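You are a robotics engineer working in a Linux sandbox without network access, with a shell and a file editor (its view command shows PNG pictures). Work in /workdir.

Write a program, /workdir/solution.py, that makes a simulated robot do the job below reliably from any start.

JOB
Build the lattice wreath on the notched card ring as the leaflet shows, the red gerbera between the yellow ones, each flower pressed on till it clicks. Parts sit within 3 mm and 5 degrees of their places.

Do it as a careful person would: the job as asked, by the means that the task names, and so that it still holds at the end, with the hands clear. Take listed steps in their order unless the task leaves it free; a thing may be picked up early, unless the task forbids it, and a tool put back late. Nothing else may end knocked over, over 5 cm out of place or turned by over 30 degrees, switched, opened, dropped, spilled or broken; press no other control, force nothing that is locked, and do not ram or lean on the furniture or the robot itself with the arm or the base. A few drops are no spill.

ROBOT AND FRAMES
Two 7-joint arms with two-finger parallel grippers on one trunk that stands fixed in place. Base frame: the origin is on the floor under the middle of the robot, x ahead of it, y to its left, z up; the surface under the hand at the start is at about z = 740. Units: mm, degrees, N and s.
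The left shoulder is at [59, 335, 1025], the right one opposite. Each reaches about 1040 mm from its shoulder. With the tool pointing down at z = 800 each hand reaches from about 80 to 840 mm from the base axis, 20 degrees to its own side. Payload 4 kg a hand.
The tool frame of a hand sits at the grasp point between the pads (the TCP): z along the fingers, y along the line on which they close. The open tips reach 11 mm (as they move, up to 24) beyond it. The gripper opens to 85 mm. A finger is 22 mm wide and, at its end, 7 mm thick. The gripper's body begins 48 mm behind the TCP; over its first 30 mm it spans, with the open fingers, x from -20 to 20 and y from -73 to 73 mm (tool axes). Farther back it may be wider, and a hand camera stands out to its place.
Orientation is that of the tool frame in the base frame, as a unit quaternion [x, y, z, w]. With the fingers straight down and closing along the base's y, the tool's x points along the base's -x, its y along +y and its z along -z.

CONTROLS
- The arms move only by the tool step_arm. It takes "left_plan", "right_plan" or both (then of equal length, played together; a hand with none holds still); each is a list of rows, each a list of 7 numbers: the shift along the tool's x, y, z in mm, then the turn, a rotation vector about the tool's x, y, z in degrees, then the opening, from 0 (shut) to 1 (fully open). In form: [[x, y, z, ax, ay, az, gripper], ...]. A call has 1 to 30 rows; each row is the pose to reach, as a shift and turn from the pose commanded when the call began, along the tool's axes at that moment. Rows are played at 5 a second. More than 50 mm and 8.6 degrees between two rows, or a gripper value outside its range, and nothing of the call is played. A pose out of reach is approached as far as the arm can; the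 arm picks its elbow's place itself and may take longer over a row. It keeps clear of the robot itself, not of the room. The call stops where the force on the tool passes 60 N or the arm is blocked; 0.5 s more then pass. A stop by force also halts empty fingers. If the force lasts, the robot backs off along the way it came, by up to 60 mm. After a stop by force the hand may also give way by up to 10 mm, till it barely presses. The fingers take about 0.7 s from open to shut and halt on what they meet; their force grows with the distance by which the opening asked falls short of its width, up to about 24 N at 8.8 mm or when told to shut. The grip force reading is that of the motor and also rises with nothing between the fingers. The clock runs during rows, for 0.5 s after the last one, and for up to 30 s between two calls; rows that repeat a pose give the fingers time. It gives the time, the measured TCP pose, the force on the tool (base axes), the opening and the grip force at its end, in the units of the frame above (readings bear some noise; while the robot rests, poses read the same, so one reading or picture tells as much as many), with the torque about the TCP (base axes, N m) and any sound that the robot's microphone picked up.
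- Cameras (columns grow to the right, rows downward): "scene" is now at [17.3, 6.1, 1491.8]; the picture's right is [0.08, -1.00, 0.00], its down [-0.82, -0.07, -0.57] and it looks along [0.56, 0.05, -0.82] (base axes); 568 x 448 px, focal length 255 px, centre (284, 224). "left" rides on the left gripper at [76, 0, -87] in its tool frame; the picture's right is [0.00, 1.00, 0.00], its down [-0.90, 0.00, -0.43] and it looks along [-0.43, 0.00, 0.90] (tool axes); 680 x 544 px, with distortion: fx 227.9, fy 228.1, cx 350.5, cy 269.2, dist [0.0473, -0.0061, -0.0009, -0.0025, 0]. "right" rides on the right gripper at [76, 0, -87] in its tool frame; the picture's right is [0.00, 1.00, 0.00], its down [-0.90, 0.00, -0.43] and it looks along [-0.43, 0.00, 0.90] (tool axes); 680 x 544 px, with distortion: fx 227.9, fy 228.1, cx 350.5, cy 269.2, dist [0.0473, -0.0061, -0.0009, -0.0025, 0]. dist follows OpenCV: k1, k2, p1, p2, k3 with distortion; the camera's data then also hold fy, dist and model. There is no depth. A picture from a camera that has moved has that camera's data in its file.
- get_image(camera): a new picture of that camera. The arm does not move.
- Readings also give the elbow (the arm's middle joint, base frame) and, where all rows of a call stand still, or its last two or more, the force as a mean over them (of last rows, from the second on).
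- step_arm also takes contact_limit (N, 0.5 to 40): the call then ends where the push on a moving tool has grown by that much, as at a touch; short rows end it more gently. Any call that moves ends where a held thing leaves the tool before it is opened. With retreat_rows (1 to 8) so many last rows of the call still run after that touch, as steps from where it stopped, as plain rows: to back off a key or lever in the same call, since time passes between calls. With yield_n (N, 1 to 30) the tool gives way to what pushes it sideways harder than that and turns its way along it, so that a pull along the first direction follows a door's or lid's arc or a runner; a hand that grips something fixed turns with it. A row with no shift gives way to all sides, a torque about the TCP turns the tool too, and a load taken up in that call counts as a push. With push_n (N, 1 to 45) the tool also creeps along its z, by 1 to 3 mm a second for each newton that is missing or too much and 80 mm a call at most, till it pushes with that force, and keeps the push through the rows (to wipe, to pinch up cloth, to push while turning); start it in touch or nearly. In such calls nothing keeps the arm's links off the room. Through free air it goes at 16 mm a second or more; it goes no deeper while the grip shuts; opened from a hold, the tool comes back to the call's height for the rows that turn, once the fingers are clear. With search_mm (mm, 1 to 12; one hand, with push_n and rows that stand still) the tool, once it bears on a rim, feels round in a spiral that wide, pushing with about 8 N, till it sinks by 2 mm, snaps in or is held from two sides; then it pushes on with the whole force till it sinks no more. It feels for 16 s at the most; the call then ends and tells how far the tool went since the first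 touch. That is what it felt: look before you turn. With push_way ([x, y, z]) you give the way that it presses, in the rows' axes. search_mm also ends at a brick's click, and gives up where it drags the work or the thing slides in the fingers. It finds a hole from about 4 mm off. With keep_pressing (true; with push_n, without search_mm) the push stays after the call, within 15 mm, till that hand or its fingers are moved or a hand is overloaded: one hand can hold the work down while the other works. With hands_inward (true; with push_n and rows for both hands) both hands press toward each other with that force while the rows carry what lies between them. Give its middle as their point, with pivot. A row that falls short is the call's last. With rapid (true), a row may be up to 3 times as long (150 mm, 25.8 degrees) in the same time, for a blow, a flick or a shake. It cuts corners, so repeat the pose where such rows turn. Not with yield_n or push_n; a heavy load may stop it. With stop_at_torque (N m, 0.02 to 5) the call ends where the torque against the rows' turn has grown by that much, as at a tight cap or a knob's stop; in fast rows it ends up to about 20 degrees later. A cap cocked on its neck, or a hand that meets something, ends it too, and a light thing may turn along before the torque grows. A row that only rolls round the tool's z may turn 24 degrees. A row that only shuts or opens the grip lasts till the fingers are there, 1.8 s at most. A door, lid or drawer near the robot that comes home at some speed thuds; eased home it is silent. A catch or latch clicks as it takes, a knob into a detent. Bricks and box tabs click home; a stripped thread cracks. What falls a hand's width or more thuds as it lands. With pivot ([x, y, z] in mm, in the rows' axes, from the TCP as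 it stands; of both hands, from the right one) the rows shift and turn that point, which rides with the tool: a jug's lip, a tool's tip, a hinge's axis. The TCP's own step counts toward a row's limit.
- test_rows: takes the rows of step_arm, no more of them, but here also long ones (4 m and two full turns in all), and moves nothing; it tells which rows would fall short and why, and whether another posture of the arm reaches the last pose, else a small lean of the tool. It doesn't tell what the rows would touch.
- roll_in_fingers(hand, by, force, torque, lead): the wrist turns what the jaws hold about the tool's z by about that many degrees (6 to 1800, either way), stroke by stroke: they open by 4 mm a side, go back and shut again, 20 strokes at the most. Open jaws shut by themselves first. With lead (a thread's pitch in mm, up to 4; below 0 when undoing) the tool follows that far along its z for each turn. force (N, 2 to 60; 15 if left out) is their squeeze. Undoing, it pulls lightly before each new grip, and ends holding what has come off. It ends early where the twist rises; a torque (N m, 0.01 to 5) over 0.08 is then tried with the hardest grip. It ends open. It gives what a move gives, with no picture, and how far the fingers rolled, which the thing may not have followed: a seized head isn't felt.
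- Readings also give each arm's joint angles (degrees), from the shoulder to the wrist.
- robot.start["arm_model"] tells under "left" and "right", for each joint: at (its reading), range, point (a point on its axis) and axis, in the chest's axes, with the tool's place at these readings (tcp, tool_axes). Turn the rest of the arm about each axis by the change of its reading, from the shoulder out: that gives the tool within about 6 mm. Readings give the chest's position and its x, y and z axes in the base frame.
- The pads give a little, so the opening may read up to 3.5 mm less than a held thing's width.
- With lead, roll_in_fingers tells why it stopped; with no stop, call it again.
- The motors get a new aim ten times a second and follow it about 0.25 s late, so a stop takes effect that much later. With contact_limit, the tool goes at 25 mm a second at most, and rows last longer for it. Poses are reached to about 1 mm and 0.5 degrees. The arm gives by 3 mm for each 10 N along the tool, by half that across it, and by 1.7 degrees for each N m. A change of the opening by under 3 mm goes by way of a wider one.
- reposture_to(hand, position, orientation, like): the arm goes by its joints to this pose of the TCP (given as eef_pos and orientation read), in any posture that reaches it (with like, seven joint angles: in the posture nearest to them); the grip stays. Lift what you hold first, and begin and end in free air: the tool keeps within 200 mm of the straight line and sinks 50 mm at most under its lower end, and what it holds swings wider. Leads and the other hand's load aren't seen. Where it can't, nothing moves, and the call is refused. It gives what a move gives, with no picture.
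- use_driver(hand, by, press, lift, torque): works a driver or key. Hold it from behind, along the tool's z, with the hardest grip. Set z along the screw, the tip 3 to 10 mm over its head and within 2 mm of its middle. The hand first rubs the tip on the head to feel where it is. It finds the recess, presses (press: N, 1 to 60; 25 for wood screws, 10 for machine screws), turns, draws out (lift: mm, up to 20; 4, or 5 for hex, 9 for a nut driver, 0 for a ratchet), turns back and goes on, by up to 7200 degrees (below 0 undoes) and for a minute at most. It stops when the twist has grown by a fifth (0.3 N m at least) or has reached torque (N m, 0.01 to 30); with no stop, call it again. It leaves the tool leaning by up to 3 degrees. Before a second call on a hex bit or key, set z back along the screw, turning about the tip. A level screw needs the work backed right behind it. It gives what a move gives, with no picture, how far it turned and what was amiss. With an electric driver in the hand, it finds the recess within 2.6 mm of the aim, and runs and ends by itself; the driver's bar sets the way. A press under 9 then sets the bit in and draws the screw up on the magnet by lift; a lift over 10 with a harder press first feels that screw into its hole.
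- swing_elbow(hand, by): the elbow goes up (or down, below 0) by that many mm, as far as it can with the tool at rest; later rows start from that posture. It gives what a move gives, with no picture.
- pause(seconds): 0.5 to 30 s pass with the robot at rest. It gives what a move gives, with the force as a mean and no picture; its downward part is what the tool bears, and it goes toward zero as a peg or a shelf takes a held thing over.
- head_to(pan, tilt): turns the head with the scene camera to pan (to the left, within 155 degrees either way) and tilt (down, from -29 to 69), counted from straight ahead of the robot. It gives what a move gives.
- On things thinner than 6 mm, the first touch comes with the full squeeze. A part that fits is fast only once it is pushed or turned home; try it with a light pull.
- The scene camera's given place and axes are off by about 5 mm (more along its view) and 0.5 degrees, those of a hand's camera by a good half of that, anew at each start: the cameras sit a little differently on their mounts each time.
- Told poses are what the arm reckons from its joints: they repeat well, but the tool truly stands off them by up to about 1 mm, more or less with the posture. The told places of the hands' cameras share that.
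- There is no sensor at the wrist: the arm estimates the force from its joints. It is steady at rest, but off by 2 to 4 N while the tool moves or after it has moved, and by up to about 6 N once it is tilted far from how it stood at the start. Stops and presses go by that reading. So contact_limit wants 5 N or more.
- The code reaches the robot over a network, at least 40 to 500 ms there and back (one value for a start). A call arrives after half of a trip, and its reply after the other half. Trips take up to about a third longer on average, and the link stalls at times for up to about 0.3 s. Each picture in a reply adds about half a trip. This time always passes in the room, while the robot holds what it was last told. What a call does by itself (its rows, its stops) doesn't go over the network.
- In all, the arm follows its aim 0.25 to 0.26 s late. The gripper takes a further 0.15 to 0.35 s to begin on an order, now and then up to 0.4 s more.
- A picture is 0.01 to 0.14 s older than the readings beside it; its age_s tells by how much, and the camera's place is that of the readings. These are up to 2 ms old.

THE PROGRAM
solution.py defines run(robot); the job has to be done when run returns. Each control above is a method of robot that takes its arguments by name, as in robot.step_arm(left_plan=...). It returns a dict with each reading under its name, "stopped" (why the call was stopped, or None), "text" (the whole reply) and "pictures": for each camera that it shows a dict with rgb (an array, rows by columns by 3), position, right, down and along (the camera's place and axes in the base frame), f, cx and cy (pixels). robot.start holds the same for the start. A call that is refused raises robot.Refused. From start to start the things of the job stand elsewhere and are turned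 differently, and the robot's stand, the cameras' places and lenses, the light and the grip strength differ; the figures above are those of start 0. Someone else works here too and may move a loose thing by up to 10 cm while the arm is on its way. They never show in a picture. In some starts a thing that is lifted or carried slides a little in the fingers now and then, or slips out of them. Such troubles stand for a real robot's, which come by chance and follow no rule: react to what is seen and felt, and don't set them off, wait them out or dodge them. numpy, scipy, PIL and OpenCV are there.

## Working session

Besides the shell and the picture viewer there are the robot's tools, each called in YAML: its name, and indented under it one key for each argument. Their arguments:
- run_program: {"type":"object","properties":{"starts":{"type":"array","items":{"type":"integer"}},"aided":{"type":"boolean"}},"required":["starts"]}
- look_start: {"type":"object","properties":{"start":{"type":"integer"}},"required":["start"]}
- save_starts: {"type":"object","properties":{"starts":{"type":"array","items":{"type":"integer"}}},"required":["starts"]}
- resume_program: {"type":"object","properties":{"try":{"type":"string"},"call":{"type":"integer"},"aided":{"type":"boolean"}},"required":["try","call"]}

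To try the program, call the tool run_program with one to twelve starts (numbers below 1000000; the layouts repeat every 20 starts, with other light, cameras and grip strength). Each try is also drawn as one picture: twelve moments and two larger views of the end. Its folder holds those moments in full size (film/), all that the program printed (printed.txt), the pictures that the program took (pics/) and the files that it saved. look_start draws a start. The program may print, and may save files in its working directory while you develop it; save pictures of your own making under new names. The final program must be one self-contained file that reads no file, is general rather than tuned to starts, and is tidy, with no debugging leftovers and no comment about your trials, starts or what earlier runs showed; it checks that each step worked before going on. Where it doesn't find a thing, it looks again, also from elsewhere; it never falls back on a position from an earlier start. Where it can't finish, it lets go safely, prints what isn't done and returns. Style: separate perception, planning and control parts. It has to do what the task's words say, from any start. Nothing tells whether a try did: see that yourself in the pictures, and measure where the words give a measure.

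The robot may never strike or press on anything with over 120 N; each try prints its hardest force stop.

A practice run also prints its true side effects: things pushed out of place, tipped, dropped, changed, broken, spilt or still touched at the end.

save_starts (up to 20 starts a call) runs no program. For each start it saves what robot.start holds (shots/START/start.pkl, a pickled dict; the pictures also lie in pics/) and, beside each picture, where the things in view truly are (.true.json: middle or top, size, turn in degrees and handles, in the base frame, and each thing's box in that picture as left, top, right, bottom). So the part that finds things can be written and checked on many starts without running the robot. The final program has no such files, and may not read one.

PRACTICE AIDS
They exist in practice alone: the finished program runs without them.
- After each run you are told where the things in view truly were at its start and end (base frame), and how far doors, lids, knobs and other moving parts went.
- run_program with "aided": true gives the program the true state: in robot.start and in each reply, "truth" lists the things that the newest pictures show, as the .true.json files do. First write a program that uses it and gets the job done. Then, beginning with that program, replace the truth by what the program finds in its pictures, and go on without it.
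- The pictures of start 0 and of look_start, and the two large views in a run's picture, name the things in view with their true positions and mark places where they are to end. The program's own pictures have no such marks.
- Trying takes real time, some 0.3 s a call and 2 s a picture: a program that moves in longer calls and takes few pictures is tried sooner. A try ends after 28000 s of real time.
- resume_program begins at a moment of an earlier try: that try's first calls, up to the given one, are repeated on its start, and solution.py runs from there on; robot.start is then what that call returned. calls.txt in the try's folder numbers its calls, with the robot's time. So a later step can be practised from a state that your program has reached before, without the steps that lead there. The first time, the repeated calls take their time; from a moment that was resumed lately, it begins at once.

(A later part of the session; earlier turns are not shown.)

```bash
cd /workdir && cat src/g_job.py
```

```text
# ======================================================================================
# The job
# ======================================================================================

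TRIES = 12
MISREADINGS = (ValueError, IndexError, cv2.error)       # what an odd picture may raise
FINDERS = {"stick": find_sticks, "fern": find_ferns, "flower": find_flowers}


class Job:
    def __init__(self, robot):
        self.robot = robot
        self.arms = {hand: Arm(robot, hand) for hand in SIDE}
        self.ring = self.leaflet = None
        self.filled = []            # the slots that have their stick
        self.plait_on = False
        self.ferns, self.flowers = [], []       # the pegs that have theirs
        self.loose = []             # parts that were seen lying about
        self.tried = []             # those that the present step has gone for
        self.astray = None          # about where a part was lost sight of
        self.failed = []            # tool poses at which the present step got no hold

    # ----- the steps, in the leaflet's order -------------------------------------------

    def build(self):
        self.ready_hands()
        self.attempt("the first look", self.look_round)
        for hand in SIDE:
            self.attempt(f"the set-up of the {hand} hand", self.set_up, hand)
        for slot in SLOTS:
            self.attempt(f"a {slot.kind} stick", self.lay_stick, slot)
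        self.attempt("the plait", self.lay_plait)
        for _ in FERN_TURNS:
            self.attempt("a fern", self.add_fern)
        for peg, colour in FLOWER_COLOURS.items():
            self.attempt(f"a {colour} flower", self.add_flower, peg)
        for peg in FERN_TURNS:
            self.attempt("the last look at a fern", self.straighten_fern, peg)

    def attempt(self, what, step, *arguments):
        self.tried, self.failed, self.astray = [], [], None
        ring_lost = False
        for _ in range(TRIES):
            try:
                if ring_lost:
                    self.find_ring_again()
                    ring_lost = False
                return step(*arguments)
            except (Setback, self.robot.Refused, *MISREADINGS) as trouble:
                print(f"Trouble with {what}: {trouble}")
                ring_lost = ring_lost or isinstance(trouble, RingLost)
                if isinstance(trouble, Dropped):
                    self.astray = trouble.place
                self.ready_hands()
        raise Unfinished(f"{what} failed {TRIES} times")

    @property
    def built(self):
        """The sticks, ferns and flowers that are in their places."""
        return ([Part(slot.kind, self.ring @ slot.frame, STICK_LENGTH[slot.kind])
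                 for slot in self.filled]
                + [Part("fern", self.ring @ fern_seat(peg)) for peg in self.ferns]
                + [Part(FLOWER_COLOURS[peg], self.ring @ flower_seat(peg)) for peg in self.flowers])

    @property
    def obstacles(self):
        wreath = [self.ring(ring_tops(self.plait_on))] + [part.outline for part in self.built]
        return Obstacles(self.leaflet, np.vstack(wreath), self.failed)

    def left_to_do(self):
        counts = {"sticks": len(SLOTS) - len(self.filled), "plait": 1 - self.plait_on,
                  "ferns": len(FERN_TURNS) - len(self.ferns),
                  "flowers": len(FLOWER_COLOURS) - len(self.flowers)}
        missing = ", ".join(f"{name} ({count})" for name, count in counts.items() if count)
        return missing or "the last check that each fern points its way"

    # ----- hands -----------------------------------------------------------------------

    def rest(self, hand):
        arm, pose = self.arms[hand], rest_pose(hand)
        if np.linalg.norm(arm.aim.origin - pose.origin) > 20:
            arm.travel(pose)

    def use(self, hand):
        """This hand's arm, with the other one out of the way."""
        for other in SIDE:
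            if other != hand:
                self.rest(other)
        return self.arms[hand]

    def ready_hands(self):
        """Gets both hands empty, and both arms into a posture in which they can work."""
        for arm in self.arms.values():
            for step in (arm.put_back, arm.restore_posture, arm.put_back):
                try:
                    step()
                except (Setback, self.robot.Refused) as trouble:
                    print(f"Trouble getting the {arm.hand} hand ready: {trouble}")
                    self.astray = arm.aim.origin

    def withdraw(self):
        self.ready_hands()
        for hand in SIDE:
            try:
                self.rest(hand)
            except (Setback, self.robot.Refused) as trouble:
                print(f"Trouble taking the {hand} hand away: {trouble}")

    # ----- finding things --------------------------------------------------------------

    def overviews(self, near):
        """Views from high over the table, beginning at the given place."""
        places = [p for p in SURVEY_PLACES if level_distance(p, near[:2]) > 60]
        places.sort(key=lambda place: level_distance(place, near[:2]))
        for place in [near] + places:
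            arm = self.use(nearer_hand(place))
            arm.travel(survey_pose(arm.hand, place), FULL_OPENING)
            view = arm.look()
            if self.ring:
                for finder in FINDERS.values():
                    self.remember(part for part in finder(view) if not self.is_built_in(part, view))
            yield view

    def head_views(self):
        for hand in SIDE:
            self.rest(hand)
        for pan in (10, -20):
            self.robot.head_to(pan=pan, tilt=55)
            yield View(self.robot.get_image(camera="scene")["pictures"]["scene"])

    @staticmethod
    def search(spotter, views):
        """Goes from view to view till the spotter finds its thing."""
        found = next(filter(None, map(spotter, views)), None)
        if not found:
            raise Setback("it is nowhere to be seen")
        return found

    def remember(self, parts):
        """Notes the parts, but keeps an earlier sighting that told more."""
        def certainty(part):
            return (not part.doubtful) + (part.kind != "stick")

        for part in parts:
            twins = [other for other in self.loose if part.is_at(other)]
            if all(certainty(part) >= certainty(other) for other in twins):
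                self.loose = [other for other in self.loose if other not in twins] + [part]

    def is_built_in(self, part, view):
        """Whether a part that seems to lie on the table is one of the wreath's."""
        def as_seen(built):
            shown = built.frame(UP * (PETAL_HEIGHT if built.family == "flower" else 0))
            lowered = seen_at(view, shown, shown[2] - built.place[2] + part.place[2] - TABLE)
            return Part(built.kind, built.frame.moved(lowered - shown), built.length)

        return any(part.is_at(as_seen(built)) for built in self.built)

    def candidates(self, kind):
        """The loose parts of a kind; looks for them if none is known or one went astray."""
        def known(*kinds):
            return [part for part in self.loose if part.kind in kinds
                    and sum(map(part.is_at, self.tried)) < (2 if part.doubtful else 6)]

        def sure(parts):
            return [part for part in parts if not part.doubtful]

        if self.astray is None and sure(known(kind)):
            return sure(known(kind))
        usual = {"stick": 0, "fern": 2, "flower": 3}[family_of(kind)]
        near = np.array(SURVEY_PLACES[usual] if self.astray is None else self.astray[:2])
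        before, astray, self.astray = list(self.loose), self.astray is not None, None
        for _ in self.overviews(near):
            parts = known(kind, family_of(kind))
            strays = [part for part in parts if astray and not any(map(part.is_at, before))
                      and level_distance(part.middle[:2], near) < 110]
            if strays or sure(parts):
                return sure(strays) or strays or sure(parts)
        if not parts:
            self.tried = []
            raise Setback("none is to be seen")
        return parts

    def choose(self, kind, seats):
        """The arm and the part for which the job is easiest; one on the wreath goes first."""
        def cost(choice):
            hand, part = choice
            from_ring = level_distance(part.place, self.ring.origin)
            return (plan_grasp(hand, part, seats, obstacles).cost + 40 * (part.kind != kind)
                    + 0.1 * level_distance(part.place, shoulder(hand))
                    + 0.3 * from_ring - 400 * (from_ring < RING_OUTER + 15)
                    + 25 * sum(map(part.is_at, self.tried)))

        parts, obstacles = self.candidates(kind), self.obstacles
        hand, part = min(product(SIDE, parts), key=cost)
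        return self.use(hand), part

    def inspect(self, arm, guess, seats):
        """Measures a part from close by. Gives it and the two views."""
        yaw = plan_grasp(arm.hand, guess, seats, self.obstacles).hold.yaw
        side, over = inspection_poses(arm.hand, guess, yaw, self.obstacles,
                                      other_side=sum(map(guess.is_at, self.tried)) % 2)
        self.loose = [part for part in self.loose if not part.is_at(guess)]
        self.tried.append(guess)
        self.astray = guess.place
        arm.travel(side, FULL_OPENING if guess.family == "stick" else 60.0)
        aside = arm.look()
        arm.move(over)
        above = arm.look()
        if self.plait_on and level_distance(guess.place, self.ring.origin) < RING_OUTER + 30:
            self.update_ring(above)
        part = self.measure(above, aside, guess)
        if not part or self.is_built_in(part, above):
            raise Setback("it isn't where it was seen")
        return part, above, aside

    def measure(self, above, aside, guess):
        if guess.family == "stick":
            return measure_stick(above, aside, guess)
        if guess.family == "flower":
            return measure_flower(above, aside, guess)
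        free_pegs = np.delete(PEGS, self.ferns, axis=0) + UP * (RING_HEIGHT + PLAIT_HEIGHT)
        return measure_fern(above, aside, guess, self.built, self.ring(free_pegs))

    def grip(self, arm, part, grasp):
        """Grips a part. A grasp that fails is noted, so that another one is tried next."""
        self.failed.append(grasp.pose)
        arm.grip(part, grasp)
        self.failed.pop()

    def watch_ring(self, arm, locate=locate_ring):
        """Takes a picture, and the ring's place from it."""
        view = arm.look()
        if not self.update_ring(view, locate):
            raise RingLost("the ring isn't where it was")
        return view

    def update_ring(self, view, locate=locate_ring):
        fit = locate(view, self.ring, self.filled)
        if fit:
            self.ring = Frame.level(at_height(fit[0](UP * 15), 0), fit[0].yaw)
        return bool(fit)

    def find_ring_again(self):
        if not any(map(self.update_ring, self.overviews(self.ring.origin))):
            raise RingLost("the ring is nowhere to be seen")
        self.loose = []

    def on_ring(self, seats):
        return [self.ring @ seat for seat in seats]

    # ----- step 1: the ring ------------------------------------------------------------

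    def look_round(self):
        """Finds the leaflet, which stands tall enough to be in the hands' way."""
        self.leaflet = next(filter(None, map(spot_leaflet, self.head_views())), None)

    def set_up(self, hand):
        """Finds the ring, feels the table in it, and learns how the hand's camera sits."""
        wide_views = chain(self.head_views(), self.overviews(SURVEY_PLACES[2]))
        guess, self.ring = self.ring or self.search(spot_ring, wide_views), None
        arm = self.use(hand)
        arm.travel(calibration_poses(hand, guess.origin)[0], FULL_OPENING)
        fit = sight_ring(arm.look(), guess)
        if not fit:
            raise Setback("the ring doesn't show from close by")
        arm.touch_table(fit[0].origin)
        views = []
        for pose in calibration_poses(hand, fit[0].origin):
            arm.travel(pose, FULL_OPENING, height=85)
            views.append(arm.look())
        result = calibrate_mount(views, guess)
        if not result:
            raise Setback("the views of the ring don't agree")
        arm.mount, self.ring = result[0], turn_to_pegs(views, result[1])

    # ----- steps 2 and 3: the lattice --------------------------------------------------

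    def fetch_stick(self, kind, seats):
        """Picks up a stick of this kind, first taking off any fern that lies on it."""
        kinds_left = {slot.kind for slot in SLOTS if slot not in self.filled}
        for _ in range(TRIES):
            arm, guess = self.choose(kind, seats)
            stick, above, aside = self.inspect(arm, guess, seats)
            fell_on_ring = segment_distance(self.ring.origin, *stick.ends) < RING_OUTER
            if fell_on_ring or (stick.kind == "stick" and kinds_left == {kind}):
                stick.kind = kind
            covered = covered_points(above, stick)
            ferns = [fern for view in (above, aside) if len(covered) > 2
                     for fern in find_ferns(view)
                     if segment_distance(covered, *fern.ends).min() < 22]
            if stick.kind == kind and not ferns:
                self.grip(arm, stick, plan_grasp(arm.hand, stick, seats, self.obstacles, above))
                arm.lift()
                return arm
            self.remember([stick])
            if ferns:
                self.set_aside(ferns[0])
            self.astray = None
        raise Setback("none lies free")

    def measure_held_stick(self, arm, seat):
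        """Holds the stick back over its seat, so that its end shows against the table."""
        half = STICK_LENGTH[arm.held.kind] / 2
        waiting = arm.carrying_to((self.ring @ seat).moved(UP * 62))
        eye, end = waiting(CAMERA_PLACE), (waiting @ arm.held.frame)([half, 0, 0])
        behind = eye + (end - eye) * (eye[2] - TABLE - LAYER_HEIGHT[0]) / (eye[2] - end[2])
        along = (self.ring @ seat).axes[:, 0]
        arm.travel(waiting.moved(along * (1.5 * NOTCH_PITCH - (behind - self.ring.origin) @ along)),
                   height=90)
        view = self.watch_ring(arm)
        reach = held_stick_end(view, Part(arm.held.kind, view.tool @ arm.held.frame))
        if reach is None:
            raise Setback("its end doesn't show")
        arm.held.frame = arm.held.frame @ Frame.level([reach - half, 0, 0], 0)

    def lay_stick(self, slot):
        seats = spun(slot.frame, (0, 180))
        arm = self.fetch_stick(slot.kind, self.on_ring(seats))
        seat = seats[arm.easiest_seat(self.on_ring(seats))]
        for _ in range(3):
            self.measure_held_stick(arm, seat)
            seated = arm.carrying_to(self.ring @ seat)
            arm.move(seated.moved(UP * 58), seated.moved(UP * 22), step=30.0)
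            if arm.feel(seated.moved(UP * 1.2)) < 4:
                break
        else:
            raise Setback("it doesn't go into its notches")
        self.astray = self.ring.origin
        arm.release()
        sides = [(self.ring @ seat)([15, way * 115, 0]) for way in (-1, 1)]
        eye = min(sides, key=lambda p: level_distance(p, self.ring.origin)
                  + 0.1 * level_distance(p, shoulder(arm.hand)))
        arm.travel(look_pose(arm.hand, eye, 110, arm.yaw), 0.0, height=90)
        if not stick_is_seated(self.watch_ring(arm), self.ring, slot):
            raise Setback("it doesn't lie in its notches")
        self.filled.append(slot)

    # ----- step 4: the plait -----------------------------------------------------------

    def inspect_plait(self, guess):
        """Measures the plait from two places. Gives the arm, the frame and the last view."""
        # The two pegs that stand apart, between which the plait is best held, are on the left.
        arm = self.use(nearer_hand(guess.origin + [0, 250, 0]))
        views = []
        for shift in (65, -65):
            arm.travel(survey_pose(arm.hand, guess.origin + [shift, 0, 0]), FULL_OPENING)
            views.append(arm.look())
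        plait = measure_plait(views, spot_plait(views[-1]) or guess)
        if not plait:
            raise Setback("its eyelets don't show")
        return arm, plait, views[-1]

    def eyelet_sightings(self, arm, plait):
        """The eyelets in a new picture, in the axes of the ring as that picture shows it.

        The hand that holds the plait sees too little of the lattice to tell its cells apart.
        """
        view = self.watch_ring(arm, fit_ring if arm.held else locate_ring)
        to_ring = self.ring.inverse()
        return [(local, to_ring(view.camera.origin), to_ring(point))
                for local, point in find_eyelets(view, plait, 12)], view

    def lower_plait(self, arm):
        """Lines the held plait up over the pegs, as both hands see it, and lays it down."""
        observer = next(other for other in self.arms.values() if other is not arm)

        def tool_at(height):
            return arm.carrying_to(self.ring.moved(UP * height))

        observer.travel(observer_pose(observer.hand, self.ring, tool_at(0)), FULL_OPENING)
        self.watch_ring(observer)
        arm.travel(tool_at(PEG_HEIGHT + 16), height=100)
        for _ in range(6):
            far, _ = self.eyelet_sightings(observer, arm.aim @ arm.held.frame)
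            near, view = self.eyelet_sightings(arm, arm.aim @ arm.held.frame)
            if len(far) < 2:
                raise Setback("its eyelets don't show over the ring")
            tool = self.ring.inverse() @ view.tool
            plait, misses = fit_plait(far + near, tool @ arm.held.frame, tool([0, 0, 18]),
                                      [0.1, 0.1, 0.5, 0.3, 0.3, 0.05])
            if misses.max() > 4:
                raise Setback("the views of its eyelets don't agree")
            arm.held.frame = tool.inverse() @ plait
            if level_distance(plait(PEGS), PEGS).max() < 1.2 and plait.tilt < 1.0:
                break
            arm.move(tool_at(PEG_HEIGHT + 12), tool_at(PEG_HEIGHT + 7), step=5.0)
        if arm.feel(tool_at(RING_HEIGHT + 1.5)) > 4:
            raise Setback("it doesn't go onto the pegs")
        arm.release()

    def lay_plait(self):
        near = SURVEY_PLACES[3] if self.astray is None else self.astray
        guess = self.search(spot_plait, self.overviews(near))
        for _ in range(3):
            self.astray = guess.origin
            arm, plait, view = self.inspect_plait(guess)
            if level_distance(plait.origin, self.ring.origin) < 20:
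                self.update_ring(view)
            if np.linalg.norm(plait(PEGS) - self.ring(PEGS + UP * RING_HEIGHT), axis=1).max() < 6:
                self.plait_on = True
                return
            self.grip(arm, Part("plait", plait),
                      plan_plait_grasp(arm.hand, plait, self.ring, self.obstacles, view))
            arm.lift()
            self.lower_plait(arm)
            guess = self.ring
        raise Setback("it doesn't lie on the ring")

    # ----- steps 5 and 6: ferns and flowers --------------------------------------------

    def fetch_for_peg(self, kind, seats):
        """Picks up a fern or flower. Gives the arm and the index of the seat for it.

        One that lies awkwardly is first stood on a bare spot of the table.
        """
        seats = self.on_ring(seats)
        for _ in range(4):
            arm, guess = self.choose(kind, seats)
            part, above, _ = self.inspect(arm, guess, seats)
            grasp = plan_grasp(arm.hand, part, seats, self.obstacles, above)
            if grasp.hold.makeshift or self.lies_awkwardly(part):
                self.set_aside(part)
                continue
            self.grip(arm, part, grasp)
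            self.locate_held(arm, arm.look(), height_known=True)
            arm.lift()
            return arm, arm.easiest_seat(seats)
        raise Setback("none lies so that it can be taken")

    def on_lattice(self, part):
        return level_distance(part.place, self.ring.origin) < RING_INNER

    def lies_awkwardly(self, part):
        """Only on the table does a fern show which way up it is."""
        off_table = part.kind == "fern" and part.middle[2] > TABLE + 1
        return (part.doubtful or self.on_lattice(part) or part.frame.tilt > 15
                or (off_table and len(self.tried) < TRIES))

    @staticmethod
    def locate_held(arm, view, height_known):
        centred = Frame(arm.held.place * [1, 0, 1], arm.held.frame.axes)
        frame = measure_held(view, Part(arm.held.kind, view.tool @ centred), height_known)
        if not frame:
            raise Setback("it doesn't show between the fingers")
        arm.held.frame = view.tool.inverse() @ frame

    def push_onto_peg(self, arm, seat, depth, force):
        """Lowers the held fern or flower over its peg, to this depth under its seat."""
        def tool_at(lift, aside=0.0):
            pose = arm.carrying_to(self.ring @ seat.moved(UP * lift))
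            return pose.moved(pose.axes[:, 0] * aside)

        to_top = PEG_HEIGHT - seat.origin[2]
        arm.travel(tool_at(to_top + 18))
        height_felt = False
        for aside in (0.0, 0.0, 2.5, -2.5):
            self.locate_held(arm, self.watch_ring(arm), height_felt)
            arm.move(tool_at(to_top + 13, aside), tool_at(to_top + 7, aside), step=7.0)
            short = arm.feel(tool_at(-depth, aside), force) - depth
            if arm.clicked or short < 4:
                return
            if abs(short - to_top) < 7:     # it stands on the peg, which tells how low it hangs
                arm.held.frame = arm.held.frame @ Frame.level(UP * (to_top - short), 0)
                height_felt = True
            arm.move(arm.aim.moved(UP * (to_top + 15 - min(short, to_top))), step=8.0)
        raise Setback("it doesn't go onto its peg")

    def set_aside(self, guess):
        """Moves a fern or flower to a bare spot on the table."""
        hand = min(SIDE, key=lambda hand: plan_grasp(hand, guess, [], self.obstacles).cost)
        spots = (free_place(view, hand, guess.place, self.ring)
                 for view in self.overviews(guess.place))
        spot = next((spot for spot in spots if spot is not None), None)
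        if spot is None:
            raise Setback("there is no room to put it down")
        arm = self.use(hand)
        part, above, _ = self.inspect(arm, guess, [])
        self.grip(arm, part, plan_grasp(hand, part, [], self.obstacles, above))
        if part.kind == "fern" and self.on_lattice(part) and part.frame.axes[2, 0] > 0.2:
            arm.draw_out()
        arm.lift()
        pose = setting_down_pose(hand, arm.held, arm.grasp.hold, spot, self.obstacles)
        placed = Part(part.kind, pose @ arm.held.frame)
        arm.put_down(pose, WIDE_OPENING)
        if placed.frame.tilt < 1:
            self.remember([placed])
        self.astray = None if placed.frame.tilt < 1 else spot

    def add_fern(self):
        pegs = [peg for peg in FERN_TURNS if peg not in self.ferns]
        arm, choice = self.fetch_for_peg("fern", map(fern_seat, pegs))
        self.push_onto_peg(arm, fern_seat(pegs[choice]), -1.0, Arm.TOUCH_FORCE)
        self.astray = arm.aim.origin
        arm.release()
        self.straighten_fern(pegs[choice], arm.hand)
        self.ferns.append(pegs[choice])

    def straighten_fern(self, peg, hand=None):
        """Checks that the leaf points its way. If not, the fingers nudge it onto the plait."""
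        arm = self.use(hand or nearer_hand(self.ring(PEGS[peg])))
        for _ in range(3):
            over = (self.ring @ fern_seat(peg))([45, 0, 0]) - heading(arm.yaw) * 15
            arm.travel(look_pose(arm.hand, over, 110, arm.yaw), FULL_OPENING)
            view = self.watch_ring(arm)
            seat = self.ring @ fern_seat(peg)
            frame, match = fit_leaf([view], seat, False)
            if match < 0.4:
                break
            if abs(wrap(frame.yaw - seat.yaw)) < 2.5:
                return
            arm.nudge_between(leaf_straddle(arm.hand, seat, arm.aim), LEAF_WIDTH)
        raise Setback("it doesn't lie as it should")

    def add_flower(self, peg):
        seats = spun(flower_seat(peg), range(-60, 61, 15))
        arm, choice = self.fetch_for_peg(FLOWER_COLOURS[peg], seats)
        self.push_onto_peg(arm, seats[choice], 6.0, 12.0)
        if not arm.clicked:
            arm.feel(arm.aim.moved(-UP * 8), 15.0)
        if not arm.clicked:
            raise Setback("it didn't click")
        self.flowers.append(peg)
        arm.release()


def run(robot):
    job = Job(robot)
    try:
        job.build()
        print("The wreath is built.")
    except Exception as reason:
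        print(f"Stopped: {reason}. Not done: {job.left_to_do()}.")
    finally:
        job.withdraw()
```

```bash
cd /workdir && cat src/e_plan.py
```

```text
# ======================================================================================
# Planning: tool poses for looking, gripping and placing
# ======================================================================================

STICK_OPENING, FERN_OPENING, PLAIT_OPENING, WIDE_OPENING = 18.0, 28.0, 50.0, 71.0
TRAVEL_HEIGHT = 108.0               # of the TCP: what it holds then clears the flowers
MOST_LEAN = 72.0                    # of the tool from upright, with its camera on top
MOST_GRIP_LEAN = 35.0               # and with its camera underneath
OUT_OF_REACH = 1000.0
SURVEY_HEIGHT = 250.0
SURVEY_PLACES = [(470, -250), (640, -330), (560, 30), (470, 330), (470, -520), (620, 300),
                 (400, 0), (470, 560)]


def tool_pose(place, yaw, lean=np.zeros(3)):
    """The tool pointing down; at yaw zero its camera is on the robot's side."""
    return Frame(np.array(place, float), turn(lean) @ turn(UP * yaw) @ TOOL_DOWN)


def drawn_back(pose, distance):
    return pose.moved(-distance * pose.axes[:, 2])


def drawn_clear(pose):
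    """The tool drawn back along its fingers till they are above what they have let go of."""
    return drawn_back(pose, 35 / max(0.3, -pose.axes[2, 2]))


def yaw_and_lean(pose):
    lean = swing(-UP, pose.axes[:, 2])
    return angle_of(-(turn(-lean) @ pose.axes)[:, 0]), lean


def shoulder(hand):
    return SHOULDER * [1, SIDE[hand], 1]


def stretch(hand, pose):
    """How far the wrist would be from the shoulder."""
    return float(np.linalg.norm(pose([0, 0, -WRIST_TO_TCP]) - shoulder(hand)))


def twist(hand, pose):
    """The last joint's share of the yaw, from one end of its range; 180 is the middle."""
    outward = angle_of(pose.origin - shoulder(hand))
    return SIDE[hand] * (yaw_and_lean(pose)[0] - outward) % 360


def unwound_yaw(hand, pose):
    """The pose's yaw, counted so that turning between two never crosses the joint's stop."""
    return angle_of(pose.origin - shoulder(hand)) + SIDE[hand] * twist(hand, pose)


def wrist_angles(hand, pose):
    """About how far the wrist would be bent and the forearm rolled, with the elbow up."""
    span, reach = pose([0, 0, -WRIST_TO_TCP]) - shoulder(hand), stretch(hand, pose)
    hinge = unit(np.cross(UP, span))
    cosine = np.clip((reach ** 2 + FOREARM ** 2 - UPPER_ARM ** 2) / (2 * reach * FOREARM), -1, 1)
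    bend = swing(turn(hinge * np.degrees(np.arccos(cosine))) @ span, pose.axes[:, 2])
    return np.linalg.norm(bend), np.degrees(np.arccos(hinge @ unit(bend)))


def strain(hand, pose):
    """A cost: near zero for an easy pose, OUT_OF_REACH and more for an impossible one."""
    reach, off_middle = stretch(hand, pose), abs(twist(hand, pose) - 180)
    bend, roll = wrist_angles(hand, pose)
    return (OUT_OF_REACH * (not ARM_FOLDED < reach < ARM_SPAN or off_middle > 165 or bend > 115)
            + 0.3 * max(0, reach - 640, 320 - reach) + 1.5 * max(0, off_middle - 130)
            + 5 * max(0, bend - 100, 35 - bend) + 3 * max(0, roll - 85)
            + 3 * np.linalg.norm(yaw_and_lean(pose)[1]))


def hand_boxes(width, opening):
    """The room that the hand takes while its fingers close from this opening to this width.

    Each box reaches from the wrist to a z of the tool, and lies on both sides of its y:
    (least x, most x, least y, most y, z).
    """
    inner, outer, tip = width / 2, opening / 2, tip_reach(width)
    return [(-11, 11, inner, outer + 8, tip), (-11, 11, inner, outer + 14, tip - 6),
            (-15, 15, inner, outer + 28, tip - 37), (-20, 20, inner, outer + 36, tip - 47),
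            (-45, 100, 0, 35, -76)]


def hand_corners(pose, width, opening):
    return pose([(x, way * y, z) for *xs, _, y, z in hand_boxes(width, opening)
                 for x in xs for way in (-1, 1)])


def ring_tops(plait_on):
    """Points on top of the ring or its plait, and of the pegs."""
    radii = PEG_CIRCLE + np.array([-1, 0, 1]) * (PLAIT_WIDTH / 2 if plait_on else 14)
    rim = heading(np.arange(0, 360, 2.0)) * radii[:, None, None]
    height = RING_HEIGHT + PLAIT_HEIGHT * plait_on
    return np.vstack([*(rim + UP * height), PEGS + UP * PEG_HEIGHT])


@dataclass
class Obstacles:
    """What a hand has to keep clear of."""
    leaflet: Frame                  # or None
    wreath: np.ndarray              # points on top of all that is built
    failed: list                    # tool poses at which the fingers got no hold

    def leaflet_distance(self, points):
        """How far the nearest of these points is from the leaflet and its stand."""
        if self.leaflet is None:
            return np.inf
        x, y, z = np.moveaxis(self.leaflet.inverse()(points), -1, 0)
        c, s, _ = heading(LEAFLET_LEAN)
        outside = [z * s - x * c, np.abs(y) - LEAFLET_WIDTH / 2, z - LEAFLET_HEIGHT]
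        return np.max(outside, axis=0).min()

    def crowding(self, pose, opening):
        """A cost for bringing the fingers, their knuckles or the camera near the leaflet."""
        return 10 * max(0, 11 - self.leaflet_distance(hand_corners(pose, opening, opening)))

    def wrist_room(self, pose):
        wrist = pose([0, 0, -WRIST_TO_TCP])
        return min(self.leaflet_distance(wrist), np.linalg.norm(self.wreath - wrist, axis=1).min())

    def overlap(self, pose, width, opening):
        """How far the hand would have to draw back to be clear of the wreath."""
        x, y, z = pose.inverse()(self.wreath).T
        margin = 1.5
        return max((reach + margin - z)[(x0 - margin < x) & (x < x1 + margin) & (y0 < np.abs(y))
                                        & (np.abs(y) < y1 + margin)].max(initial=0)
                   for x0, x1, y0, y1, reach in hand_boxes(width, opening))

    def failures_at(self, pose):
        """About how often a grasp like this one has failed."""
        def likeness(other):
            turned = np.linalg.norm(turn_vector(pose.axes.T @ other.axes))
            apart = np.hypot(level_distance(pose.origin, other.origin) / 8, wrap(turned, 180) / 20)
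            return np.exp(-apart ** 2) * (1.0 if turned < 90 else 0.5)

        return sum(map(likeness, self.failed))


def within_reach(hand, pose, pivot, axis=None):
    """The pose, leant about the pivot by as little as brings it within the arm's reach."""
    if axis is None:
        axis = unit(np.cross(UP, pose.origin - shoulder(hand)))
    leans = np.outer(sorted(np.arange(-30.0, 31), key=abs), axis)
    wrists = Rotation.from_rotvec(leans, degrees=True).apply(pose([0, 0, -WRIST_TO_TCP]) - pivot)
    reached = np.linalg.norm(wrists + pivot + UP * 30 - shoulder(hand), axis=1) < ARM_SPAN - 4
    return pose.turned_about(pivot, leans[reached.argmax()])


def look_pose(hand, eye, height, yaw):
    """The tool at this height with its camera over the point eye, or as near as it gets."""
    pose = tool_pose(at_height(eye + heading(yaw) * CAMERA_PLACE[0], height), yaw)
    while stretch(hand, pose) < ARM_FOLDED + 5:
        pose = pose.moved([5, 0, 0])
    return within_reach(hand, pose, pose.origin)


def survey_pose(hand, place):
    yaw = 90.0 * SIDE[hand]
    return look_pose(hand, at_height(place, 0) - heading(yaw) * 40, SURVEY_HEIGHT, yaw)


def rest_pose(hand):
    return tool_pose(at_height([380, 500 * SIDE[hand]], SURVEY_HEIGHT), 90.0 * SIDE[hand])


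def rest_posture(hand):
    """About the joint angles at rest, with the elbow up."""
    pose = rest_pose(hand)
    inward = -SIDE[hand] * angle_of(pose.origin - shoulder(hand))
    return [float(inward), 15.0, 0.0, 100.0, 0.0, 65.0, float(180 - twist(hand, pose))]


def nearer_hand(place):
    return "left" if place[1] > 0 else "right"


def calibration_poses(hand, middle):
    """Views of the ring from all round, near and far."""
    outward = angle_of(middle - shoulder(hand))
    poses = []
    for turned, height, ahead in ((45, 150, 30), (110, 85, -25), (170, 170, 35),
                                  (230, 85, -25), (295, 130, 20)):
        yaw = outward + SIDE[hand] * turned
        poses.append(tool_pose(at_height(middle + heading(yaw) * ahead, height), yaw))
    return poses


def inspection_poses(hand, part, yaw, obstacles, other_side):
    """Two poses from which to measure a part: to its side, and over it."""
    def cost(pose):
        sight_lines = np.linspace(pose(CAMERA_PLACE), part.ends, 20)[:-1]
        return (strain(hand, pose) + obstacles.crowding(pose, FULL_OPENING) + 0.2 * pose.origin[0]
                + 200 * (obstacles.leaflet_distance(sight_lines) < 0))

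    height, back = (185.0, 60) if part.family == "stick" else (97.0, 38)
    eye = part.place - heading(yaw) * back
    best, other = sorted((look_pose(hand, eye + heading(yaw + way) * (40 + height / 2), height, yaw)
                          for way in (-90, 90)), key=cost)
    return (other if other_side and cost(other) < cost(best) + 100 else best,
            look_pose(hand, eye, height, yaw))


@dataclass
class Hold:
    """A way to hold a part."""
    tips: np.ndarray                # the point between the ends of the fingers
    yaw: float
    up: np.ndarray                  # from there toward the wrist
    width: float                    # once the fingers hold the part
    opening: float                  # on the way in
    play: float = 3.5               # by how much the width may be off
    spare: float = 0.0              # by how much higher the fingers would still hold it
    cost: float = 0.0
    makeshift: bool = False         # good only for putting the part down elsewhere


@dataclass
class Grasp:
    hold: Hold
    pose: Frame
    cost: float
    raised: float = 0.0             # by how much the tool stays above the hold, to clear the wreath


def stick_holds(stick):
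    """Off the middle, so that one end shows under the hand's camera, and best so that the
    fingers will come down between the sticks of the first layer."""
    costs = ({56: 0, 44: 25, 68: 30, 36: 40} if stick.kind == "long"
             else {20: 0, 32: 25, 44: 30, 54: 20})
    return [Hold(stick.frame([way * offset, 0, 0]) - UP * 5.5,
                 angle_of(-way * stick.frame.axes[:, 0]), UP, 2 * STICK_RADIUS, STICK_OPENING,
                 spare=3.0, cost=cost)
            for way in (1, -1) for offset, cost in costs.items()]


def leant_up(yaw, lean):
    """Toward the wrist of a hand that leans by this angle to its camera's side."""
    return turn(-lean * heading(yaw + 90)) @ UP


def collar_holds(fern):
    """Best with the leaf under the hand's camera. Where the fern is hemmed in, the fingers
    may stand off the middle, open less, or come down over the leaf."""
    holds = []
    for way, shift, tighter in product(range(0, 360, 30), (0, -5, 5), (0, 6)):
        over_leaf, yaw = way % 180 != 0, fern.frame.yaw + way
        tips = fern.frame(UP * COLLAR_HEIGHT / 2) + heading(yaw) * shift
        holds.append(Hold(tips if over_leaf else tips - UP * 3, yaw, UP, 2 * COLLAR_RADIUS,
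                          FERN_OPENING - tighter, play=7.5 if fern.doubtful else 3.5,
                          spare=1.0 if over_leaf else 3.5,
                          cost={180: 0, 0: 60}.get(way, 110) + 8 * abs(shift) + 6 * tighter,
                          makeshift=over_leaf))
    return holds


def leaf_holds(fern):
    """Across the leaf, for a fern whose collar can't be got at."""
    holds, roll = [], abs(fern.frame.axes[2, 1])
    for station, way, tighter in product(range(27, 73, 9), (180, 0), (0, 7)):
        half_width = np.interp(station, LEAF_STATIONS, LEAF_HALF_WIDTHS) + 1
        width = 2 * half_width * np.sqrt(1 - roll ** 2)
        holds.append(Hold(fern.frame([station, 0, 2]) - UP * (7 + half_width * roll),
                          fern.frame.yaw + way, UP, width, width + 14 - tighter, play=7.0,
                          spare=5.0, cost=220 + 2 * abs(station - 45) + 6 * tighter,
                          makeshift=True))
    return holds


def fern_holds(fern):
    """For one that is upside down the hand leans over the leaf, to have more room to turn."""
    holds = collar_holds(fern) + leaf_holds(fern)
    if fern.frame.tilt < 90:
        return holds
    yaw = fern.frame.yaw + 180
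    leaning = Hold(fern.frame([-8, 0, COLLAR_HEIGHT - 2]), yaw, leant_up(yaw, MOST_GRIP_LEAN),
                   2 * COLLAR_RADIUS, FERN_OPENING, spare=1.0, makeshift=True)
    return [leaning] + [replace(hold, cost=hold.cost + 300) for hold in holds]


def flower_holds(flower):
    """By the rim. A tipped flower is taken across its level diameter, facing the hand's
    camera; if it is tipped far, the hand leans that way too, to have more room to turn."""
    normal, radius = flower.frame.axes[:, 2], FLOWER_RADIUS[flower.kind]
    lean = np.clip(flower.frame.tilt - 50, 0, MOST_GRIP_LEAN)
    holds = []
    for yaw, shift, tighter in product(np.arange(0, 360, 15.0), (0, -6, 6), (0, 7)):
        roll, away, up = abs(normal @ heading(yaw + 90)), normal @ heading(yaw), leant_up(yaw, lean)
        tips = flower.frame(UP * PETAL_HEIGHT) + heading(yaw) * shift - up * (14 + roll * radius)
        if roll < 0.45 and away < (0.6 if lean == 0 else 0.05):
            holds.append(Hold(tips, yaw, up, 2 * radius, 2 * radius + 16 - tighter, spare=13.0,
                              cost=150 * roll + 10 * abs(shift) + 6 * tighter,
                              makeshift=flower.frame.tilt > 1))
    return holds


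HOLDS = {"stick": stick_holds, "fern": fern_holds, "flower": flower_holds}


def finger_clutter(view, pose, hold):
    """How much of the room for the open fingers and their knuckles isn't over bare table."""
    def share(across, depth):
        points = [[[x, y, depth] for x in range(-14, 15, 2)] for y in (*across, *-across)]
        bare, clear = view.sample(pose(points), view.bare, view.clear)
        return float((clear - bare).mean())

    tip = tip_reach(hold.width)
    return (share(np.arange(hold.width / 2 + 3, hold.opening / 2 + 11), tip - 4)
            + 0.3 * share(hold.opening / 2 + np.arange(15.0, 40, 3), tip - 45))


def grasp_for(hand, hold, view, lean=0.0, may_roll=True):
    """The tool's pose for a hold. It leans toward the robot by the given angle, and further
    if its reach needs it. The view, if any, shows what is in the way of the fingers."""
    first = tool_pose(hold.tips + hold.up * tip_reach(hold.width), hold.yaw, swing(UP, hold.up))
    first = first.turned_about(hold.tips, [0, -lean, 0])
    poses = [within_reach(hand, first, hold.tips, first.axes[:, 1])]
    if may_roll:
        poses.append(within_reach(hand, first, hold.tips))
    costs = [strain(hand, pose) + 300 * abs(pose.axes[:, 1] @ hold.up) for pose in poses]
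    pose = poses[int(np.argmin(costs))]
    pitch, roll, steepness = np.abs(pose.axes[2])
    dip = 9 * pitch + (hold.width / 2 + 7) * roll
    rise = max(0, TABLE + 0.3 + dip - hold.tips[2]) / steepness
    pose = drawn_back(pose, rise)
    clutter = finger_clutter(view, pose, hold) if view else 0
    return Grasp(hold, pose, hold.cost + min(costs) + 200 * clutter
                 + 40 * max(0, rise - hold.spare - 4) + 0.02 * abs(twist(hand, pose) - 100))


def plan_grasp(hand, part, seats, obstacles, view=None):
    """The easiest grasp for taking a stick, fern or flower to one of these seats, if any."""
    best = None
    for hold in sorted(HOLDS[part.family](part), key=lambda hold: hold.cost):
        if best and best.cost < hold.cost:
            break
        for lean in (0, 8, 16):
            grasp = grasp_for(hand, hold, view, lean)
            overlap = obstacles.overlap(grasp.pose, hold.width, hold.opening)
            grasp.raised = min(overlap, hold.spare)
            grasp.pose = drawn_back(grasp.pose, grasp.raised)
            crowding = obstacles.crowding(grasp.pose, hold.opening)
            grasp.cost += (crowding + 5 * overlap + 150 * np.sqrt(max(0, overlap - hold.spare - 1))
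                           + 150 * obstacles.failures_at(grasp.pose))
            if seats and not hold.makeshift:
                to_tool = held_frame(grasp.pose, part).inverse()
                grasp.cost += 0.5 * min(strain(hand, seat @ to_tool) for seat in seats)
            if view:
                grasp.cost += 0.05 * abs(wrap(hold.yaw - yaw_and_lean(view.tool)[0]))
            best = grasp if not best or grasp.cost < best.cost else best
            if not crowding:
                break
    return best


def plan_plait_grasp(hand, plait, ring, obstacles, view):
    """A grasp across the plait's rim, on the side of the ring that faces this arm."""
    grasps = []
    for angle, way in product(np.arange(0, 360, 7.5), (-90, 90)):
        if np.abs(wrap(angle - np.array(PEG_ANGLES))).min() < 12:
            continue
        hold = Hold(plait(heading(angle) * PEG_CIRCLE + UP * 2), plait.yaw + angle + way,
                    plait.axes[:, 2], PLAIT_WIDTH, PLAIT_OPENING)
        grasp = grasp_for(hand, hold, view, may_roll=False)
        grasp.cost += (strain(hand, ring @ plait.inverse() @ grasp.pose)
                       + 0.3 * abs(wrap(ring.yaw + angle - 135 * SIDE[hand]))
                       + obstacles.crowding(grasp.pose, hold.opening)
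                       + 10 * obstacles.overlap(grasp.pose, hold.width, hold.opening)
                       + 150 * obstacles.failures_at(grasp.pose))
        grasps.append(grasp)
    return min(grasps, key=lambda grasp: grasp.cost)


def observer_pose(hand, ring, holder):
    """Where the free hand watches the eyelets that are far from the holding hand."""
    pegs = ring(PEGS)
    far = pegs[level_distance(pegs, holder.origin) > 150].mean(axis=0) - ring.origin
    return look_pose(hand, ring.origin + unit(far) * 75, 135, angle_of(far))


def held_frame(tool, part):
    """A part's frame in the tool. The pads centre it, and a stick they also square up."""
    held = tool.inverse() @ part.frame
    if part.kind == "plait":
        return held
    if part.family == "stick":
        along = held.axes[:, 0] * np.sign(held.axes[0, 0])
        pitch = np.degrees(np.arctan2(-along[2], along[0]))
        return Frame(held.origin * [1, 0, 1], turn([0, pitch, 0]) @ turn([180, 0, 0]))
    if part.family == "flower":
        held.axes = turn(swing(-UP, held.axes[:, 2])) @ turn([180, 0, 0])
    gripped = held(UP * (PETAL_HEIGHT if part.family == "flower" else COLLAR_HEIGHT / 2))
    return held.moved([0, -gripped[1], 0])


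def spun(frame, angles):
    return [frame @ Frame.level([0, 0, 0], angle) for angle in angles]


def easiest(hand, poses, tool_now):
    """The index of the pose that is easiest for the arm to go to."""
    return int(np.argmin([strain(hand, pose) + 0.05 * abs(twist(hand, pose) - twist(hand, tool_now))
                          for pose in poses]))


def leaf_straddle(hand, seat, tool_now):
    """The tool astride the plait, where a fern's leaf should lie on it."""
    place = seat([LEAF_MIDDLE[0], 0, tip_reach(FULL_OPENING) - 1])
    poses = [tool_pose(place, seat.yaw + way) for way in (0, 180)]
    return poses[easiest(hand, poses, tool_now)]


def setting_down_pose(hand, held, hold, spot, obstacles):
    """The tool's pose that stands the held part on this spot: as upright as the hand gets
    it, unless that isn't enough for it to fall the right way up."""
    def posed(yaw):
        tool = tool_pose(spot, yaw)
        part = tool @ held.frame
        if part.tilt < MOST_LEAN + 85:
            tool = tool.moved(0, unit(swing(part.axes[:, 2], UP)) * min(part.tilt, MOST_LEAN))
            part = tool @ held.frame
        middle = Part(held.kind, Frame.level(part.origin, part.yaw)).middle
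        corners = hand_corners(tool, hold.width, WIDE_OPENING)[:, 2]
        lowest = min(*Part(held.kind, part).outline[:, 2], *corners, *(corners[-4:] - 10))
        return tool.moved(spot - [middle[0], middle[1], lowest - 1])

    def cost(pose):
        # A fern is easiest to take again if it lies across the table.
        askew = abs(heading((pose @ held.frame).yaw)[0]) if held.kind == "fern" else 0
        return (strain(hand, pose) + strain(hand, drawn_clear(pose).moved(UP * 50)) + 30 * askew
                - 60 * pose.axes[0, 2] + 5 * max(0, 110 - obstacles.wrist_room(pose))
                + obstacles.crowding(pose, WIDE_OPENING)
                + 20 * obstacles.overlap(pose, hold.width, WIDE_OPENING))

    return min(map(posed, np.arange(0, 360, 15.0)), key=cost)


def free_place(view, hand, near, ring):
    """A bare spot on the table that this hand reaches with ease, or None."""
    grid = view.footprint(0, 0.25)
    bare = ndimage.median_filter(view.sample(grid.points, view.bare), 2) > 0.5
    room = ndimage.distance_transform_edt(np.pad(bare, 1))[1:-1, 1:-1] / grid.scale
    good = ((room > 72) & (level_distance(grid.points, ring.origin) > RING_OUTER)
            & (np.abs(grid.points[..., 1]) < 580)
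            & (np.abs(level_distance(grid.points, shoulder(hand)) - 480) < 170))
    spots = grid.points[good]
    if not len(spots):
        return None
    worth = (np.minimum(room[good], 105) - 0.15 * level_distance(spots, near)
             - 0.3 * np.maximum(level_distance(spots, shoulder(hand)) - 520, 0))
    return spots[worth.argmax()]
```

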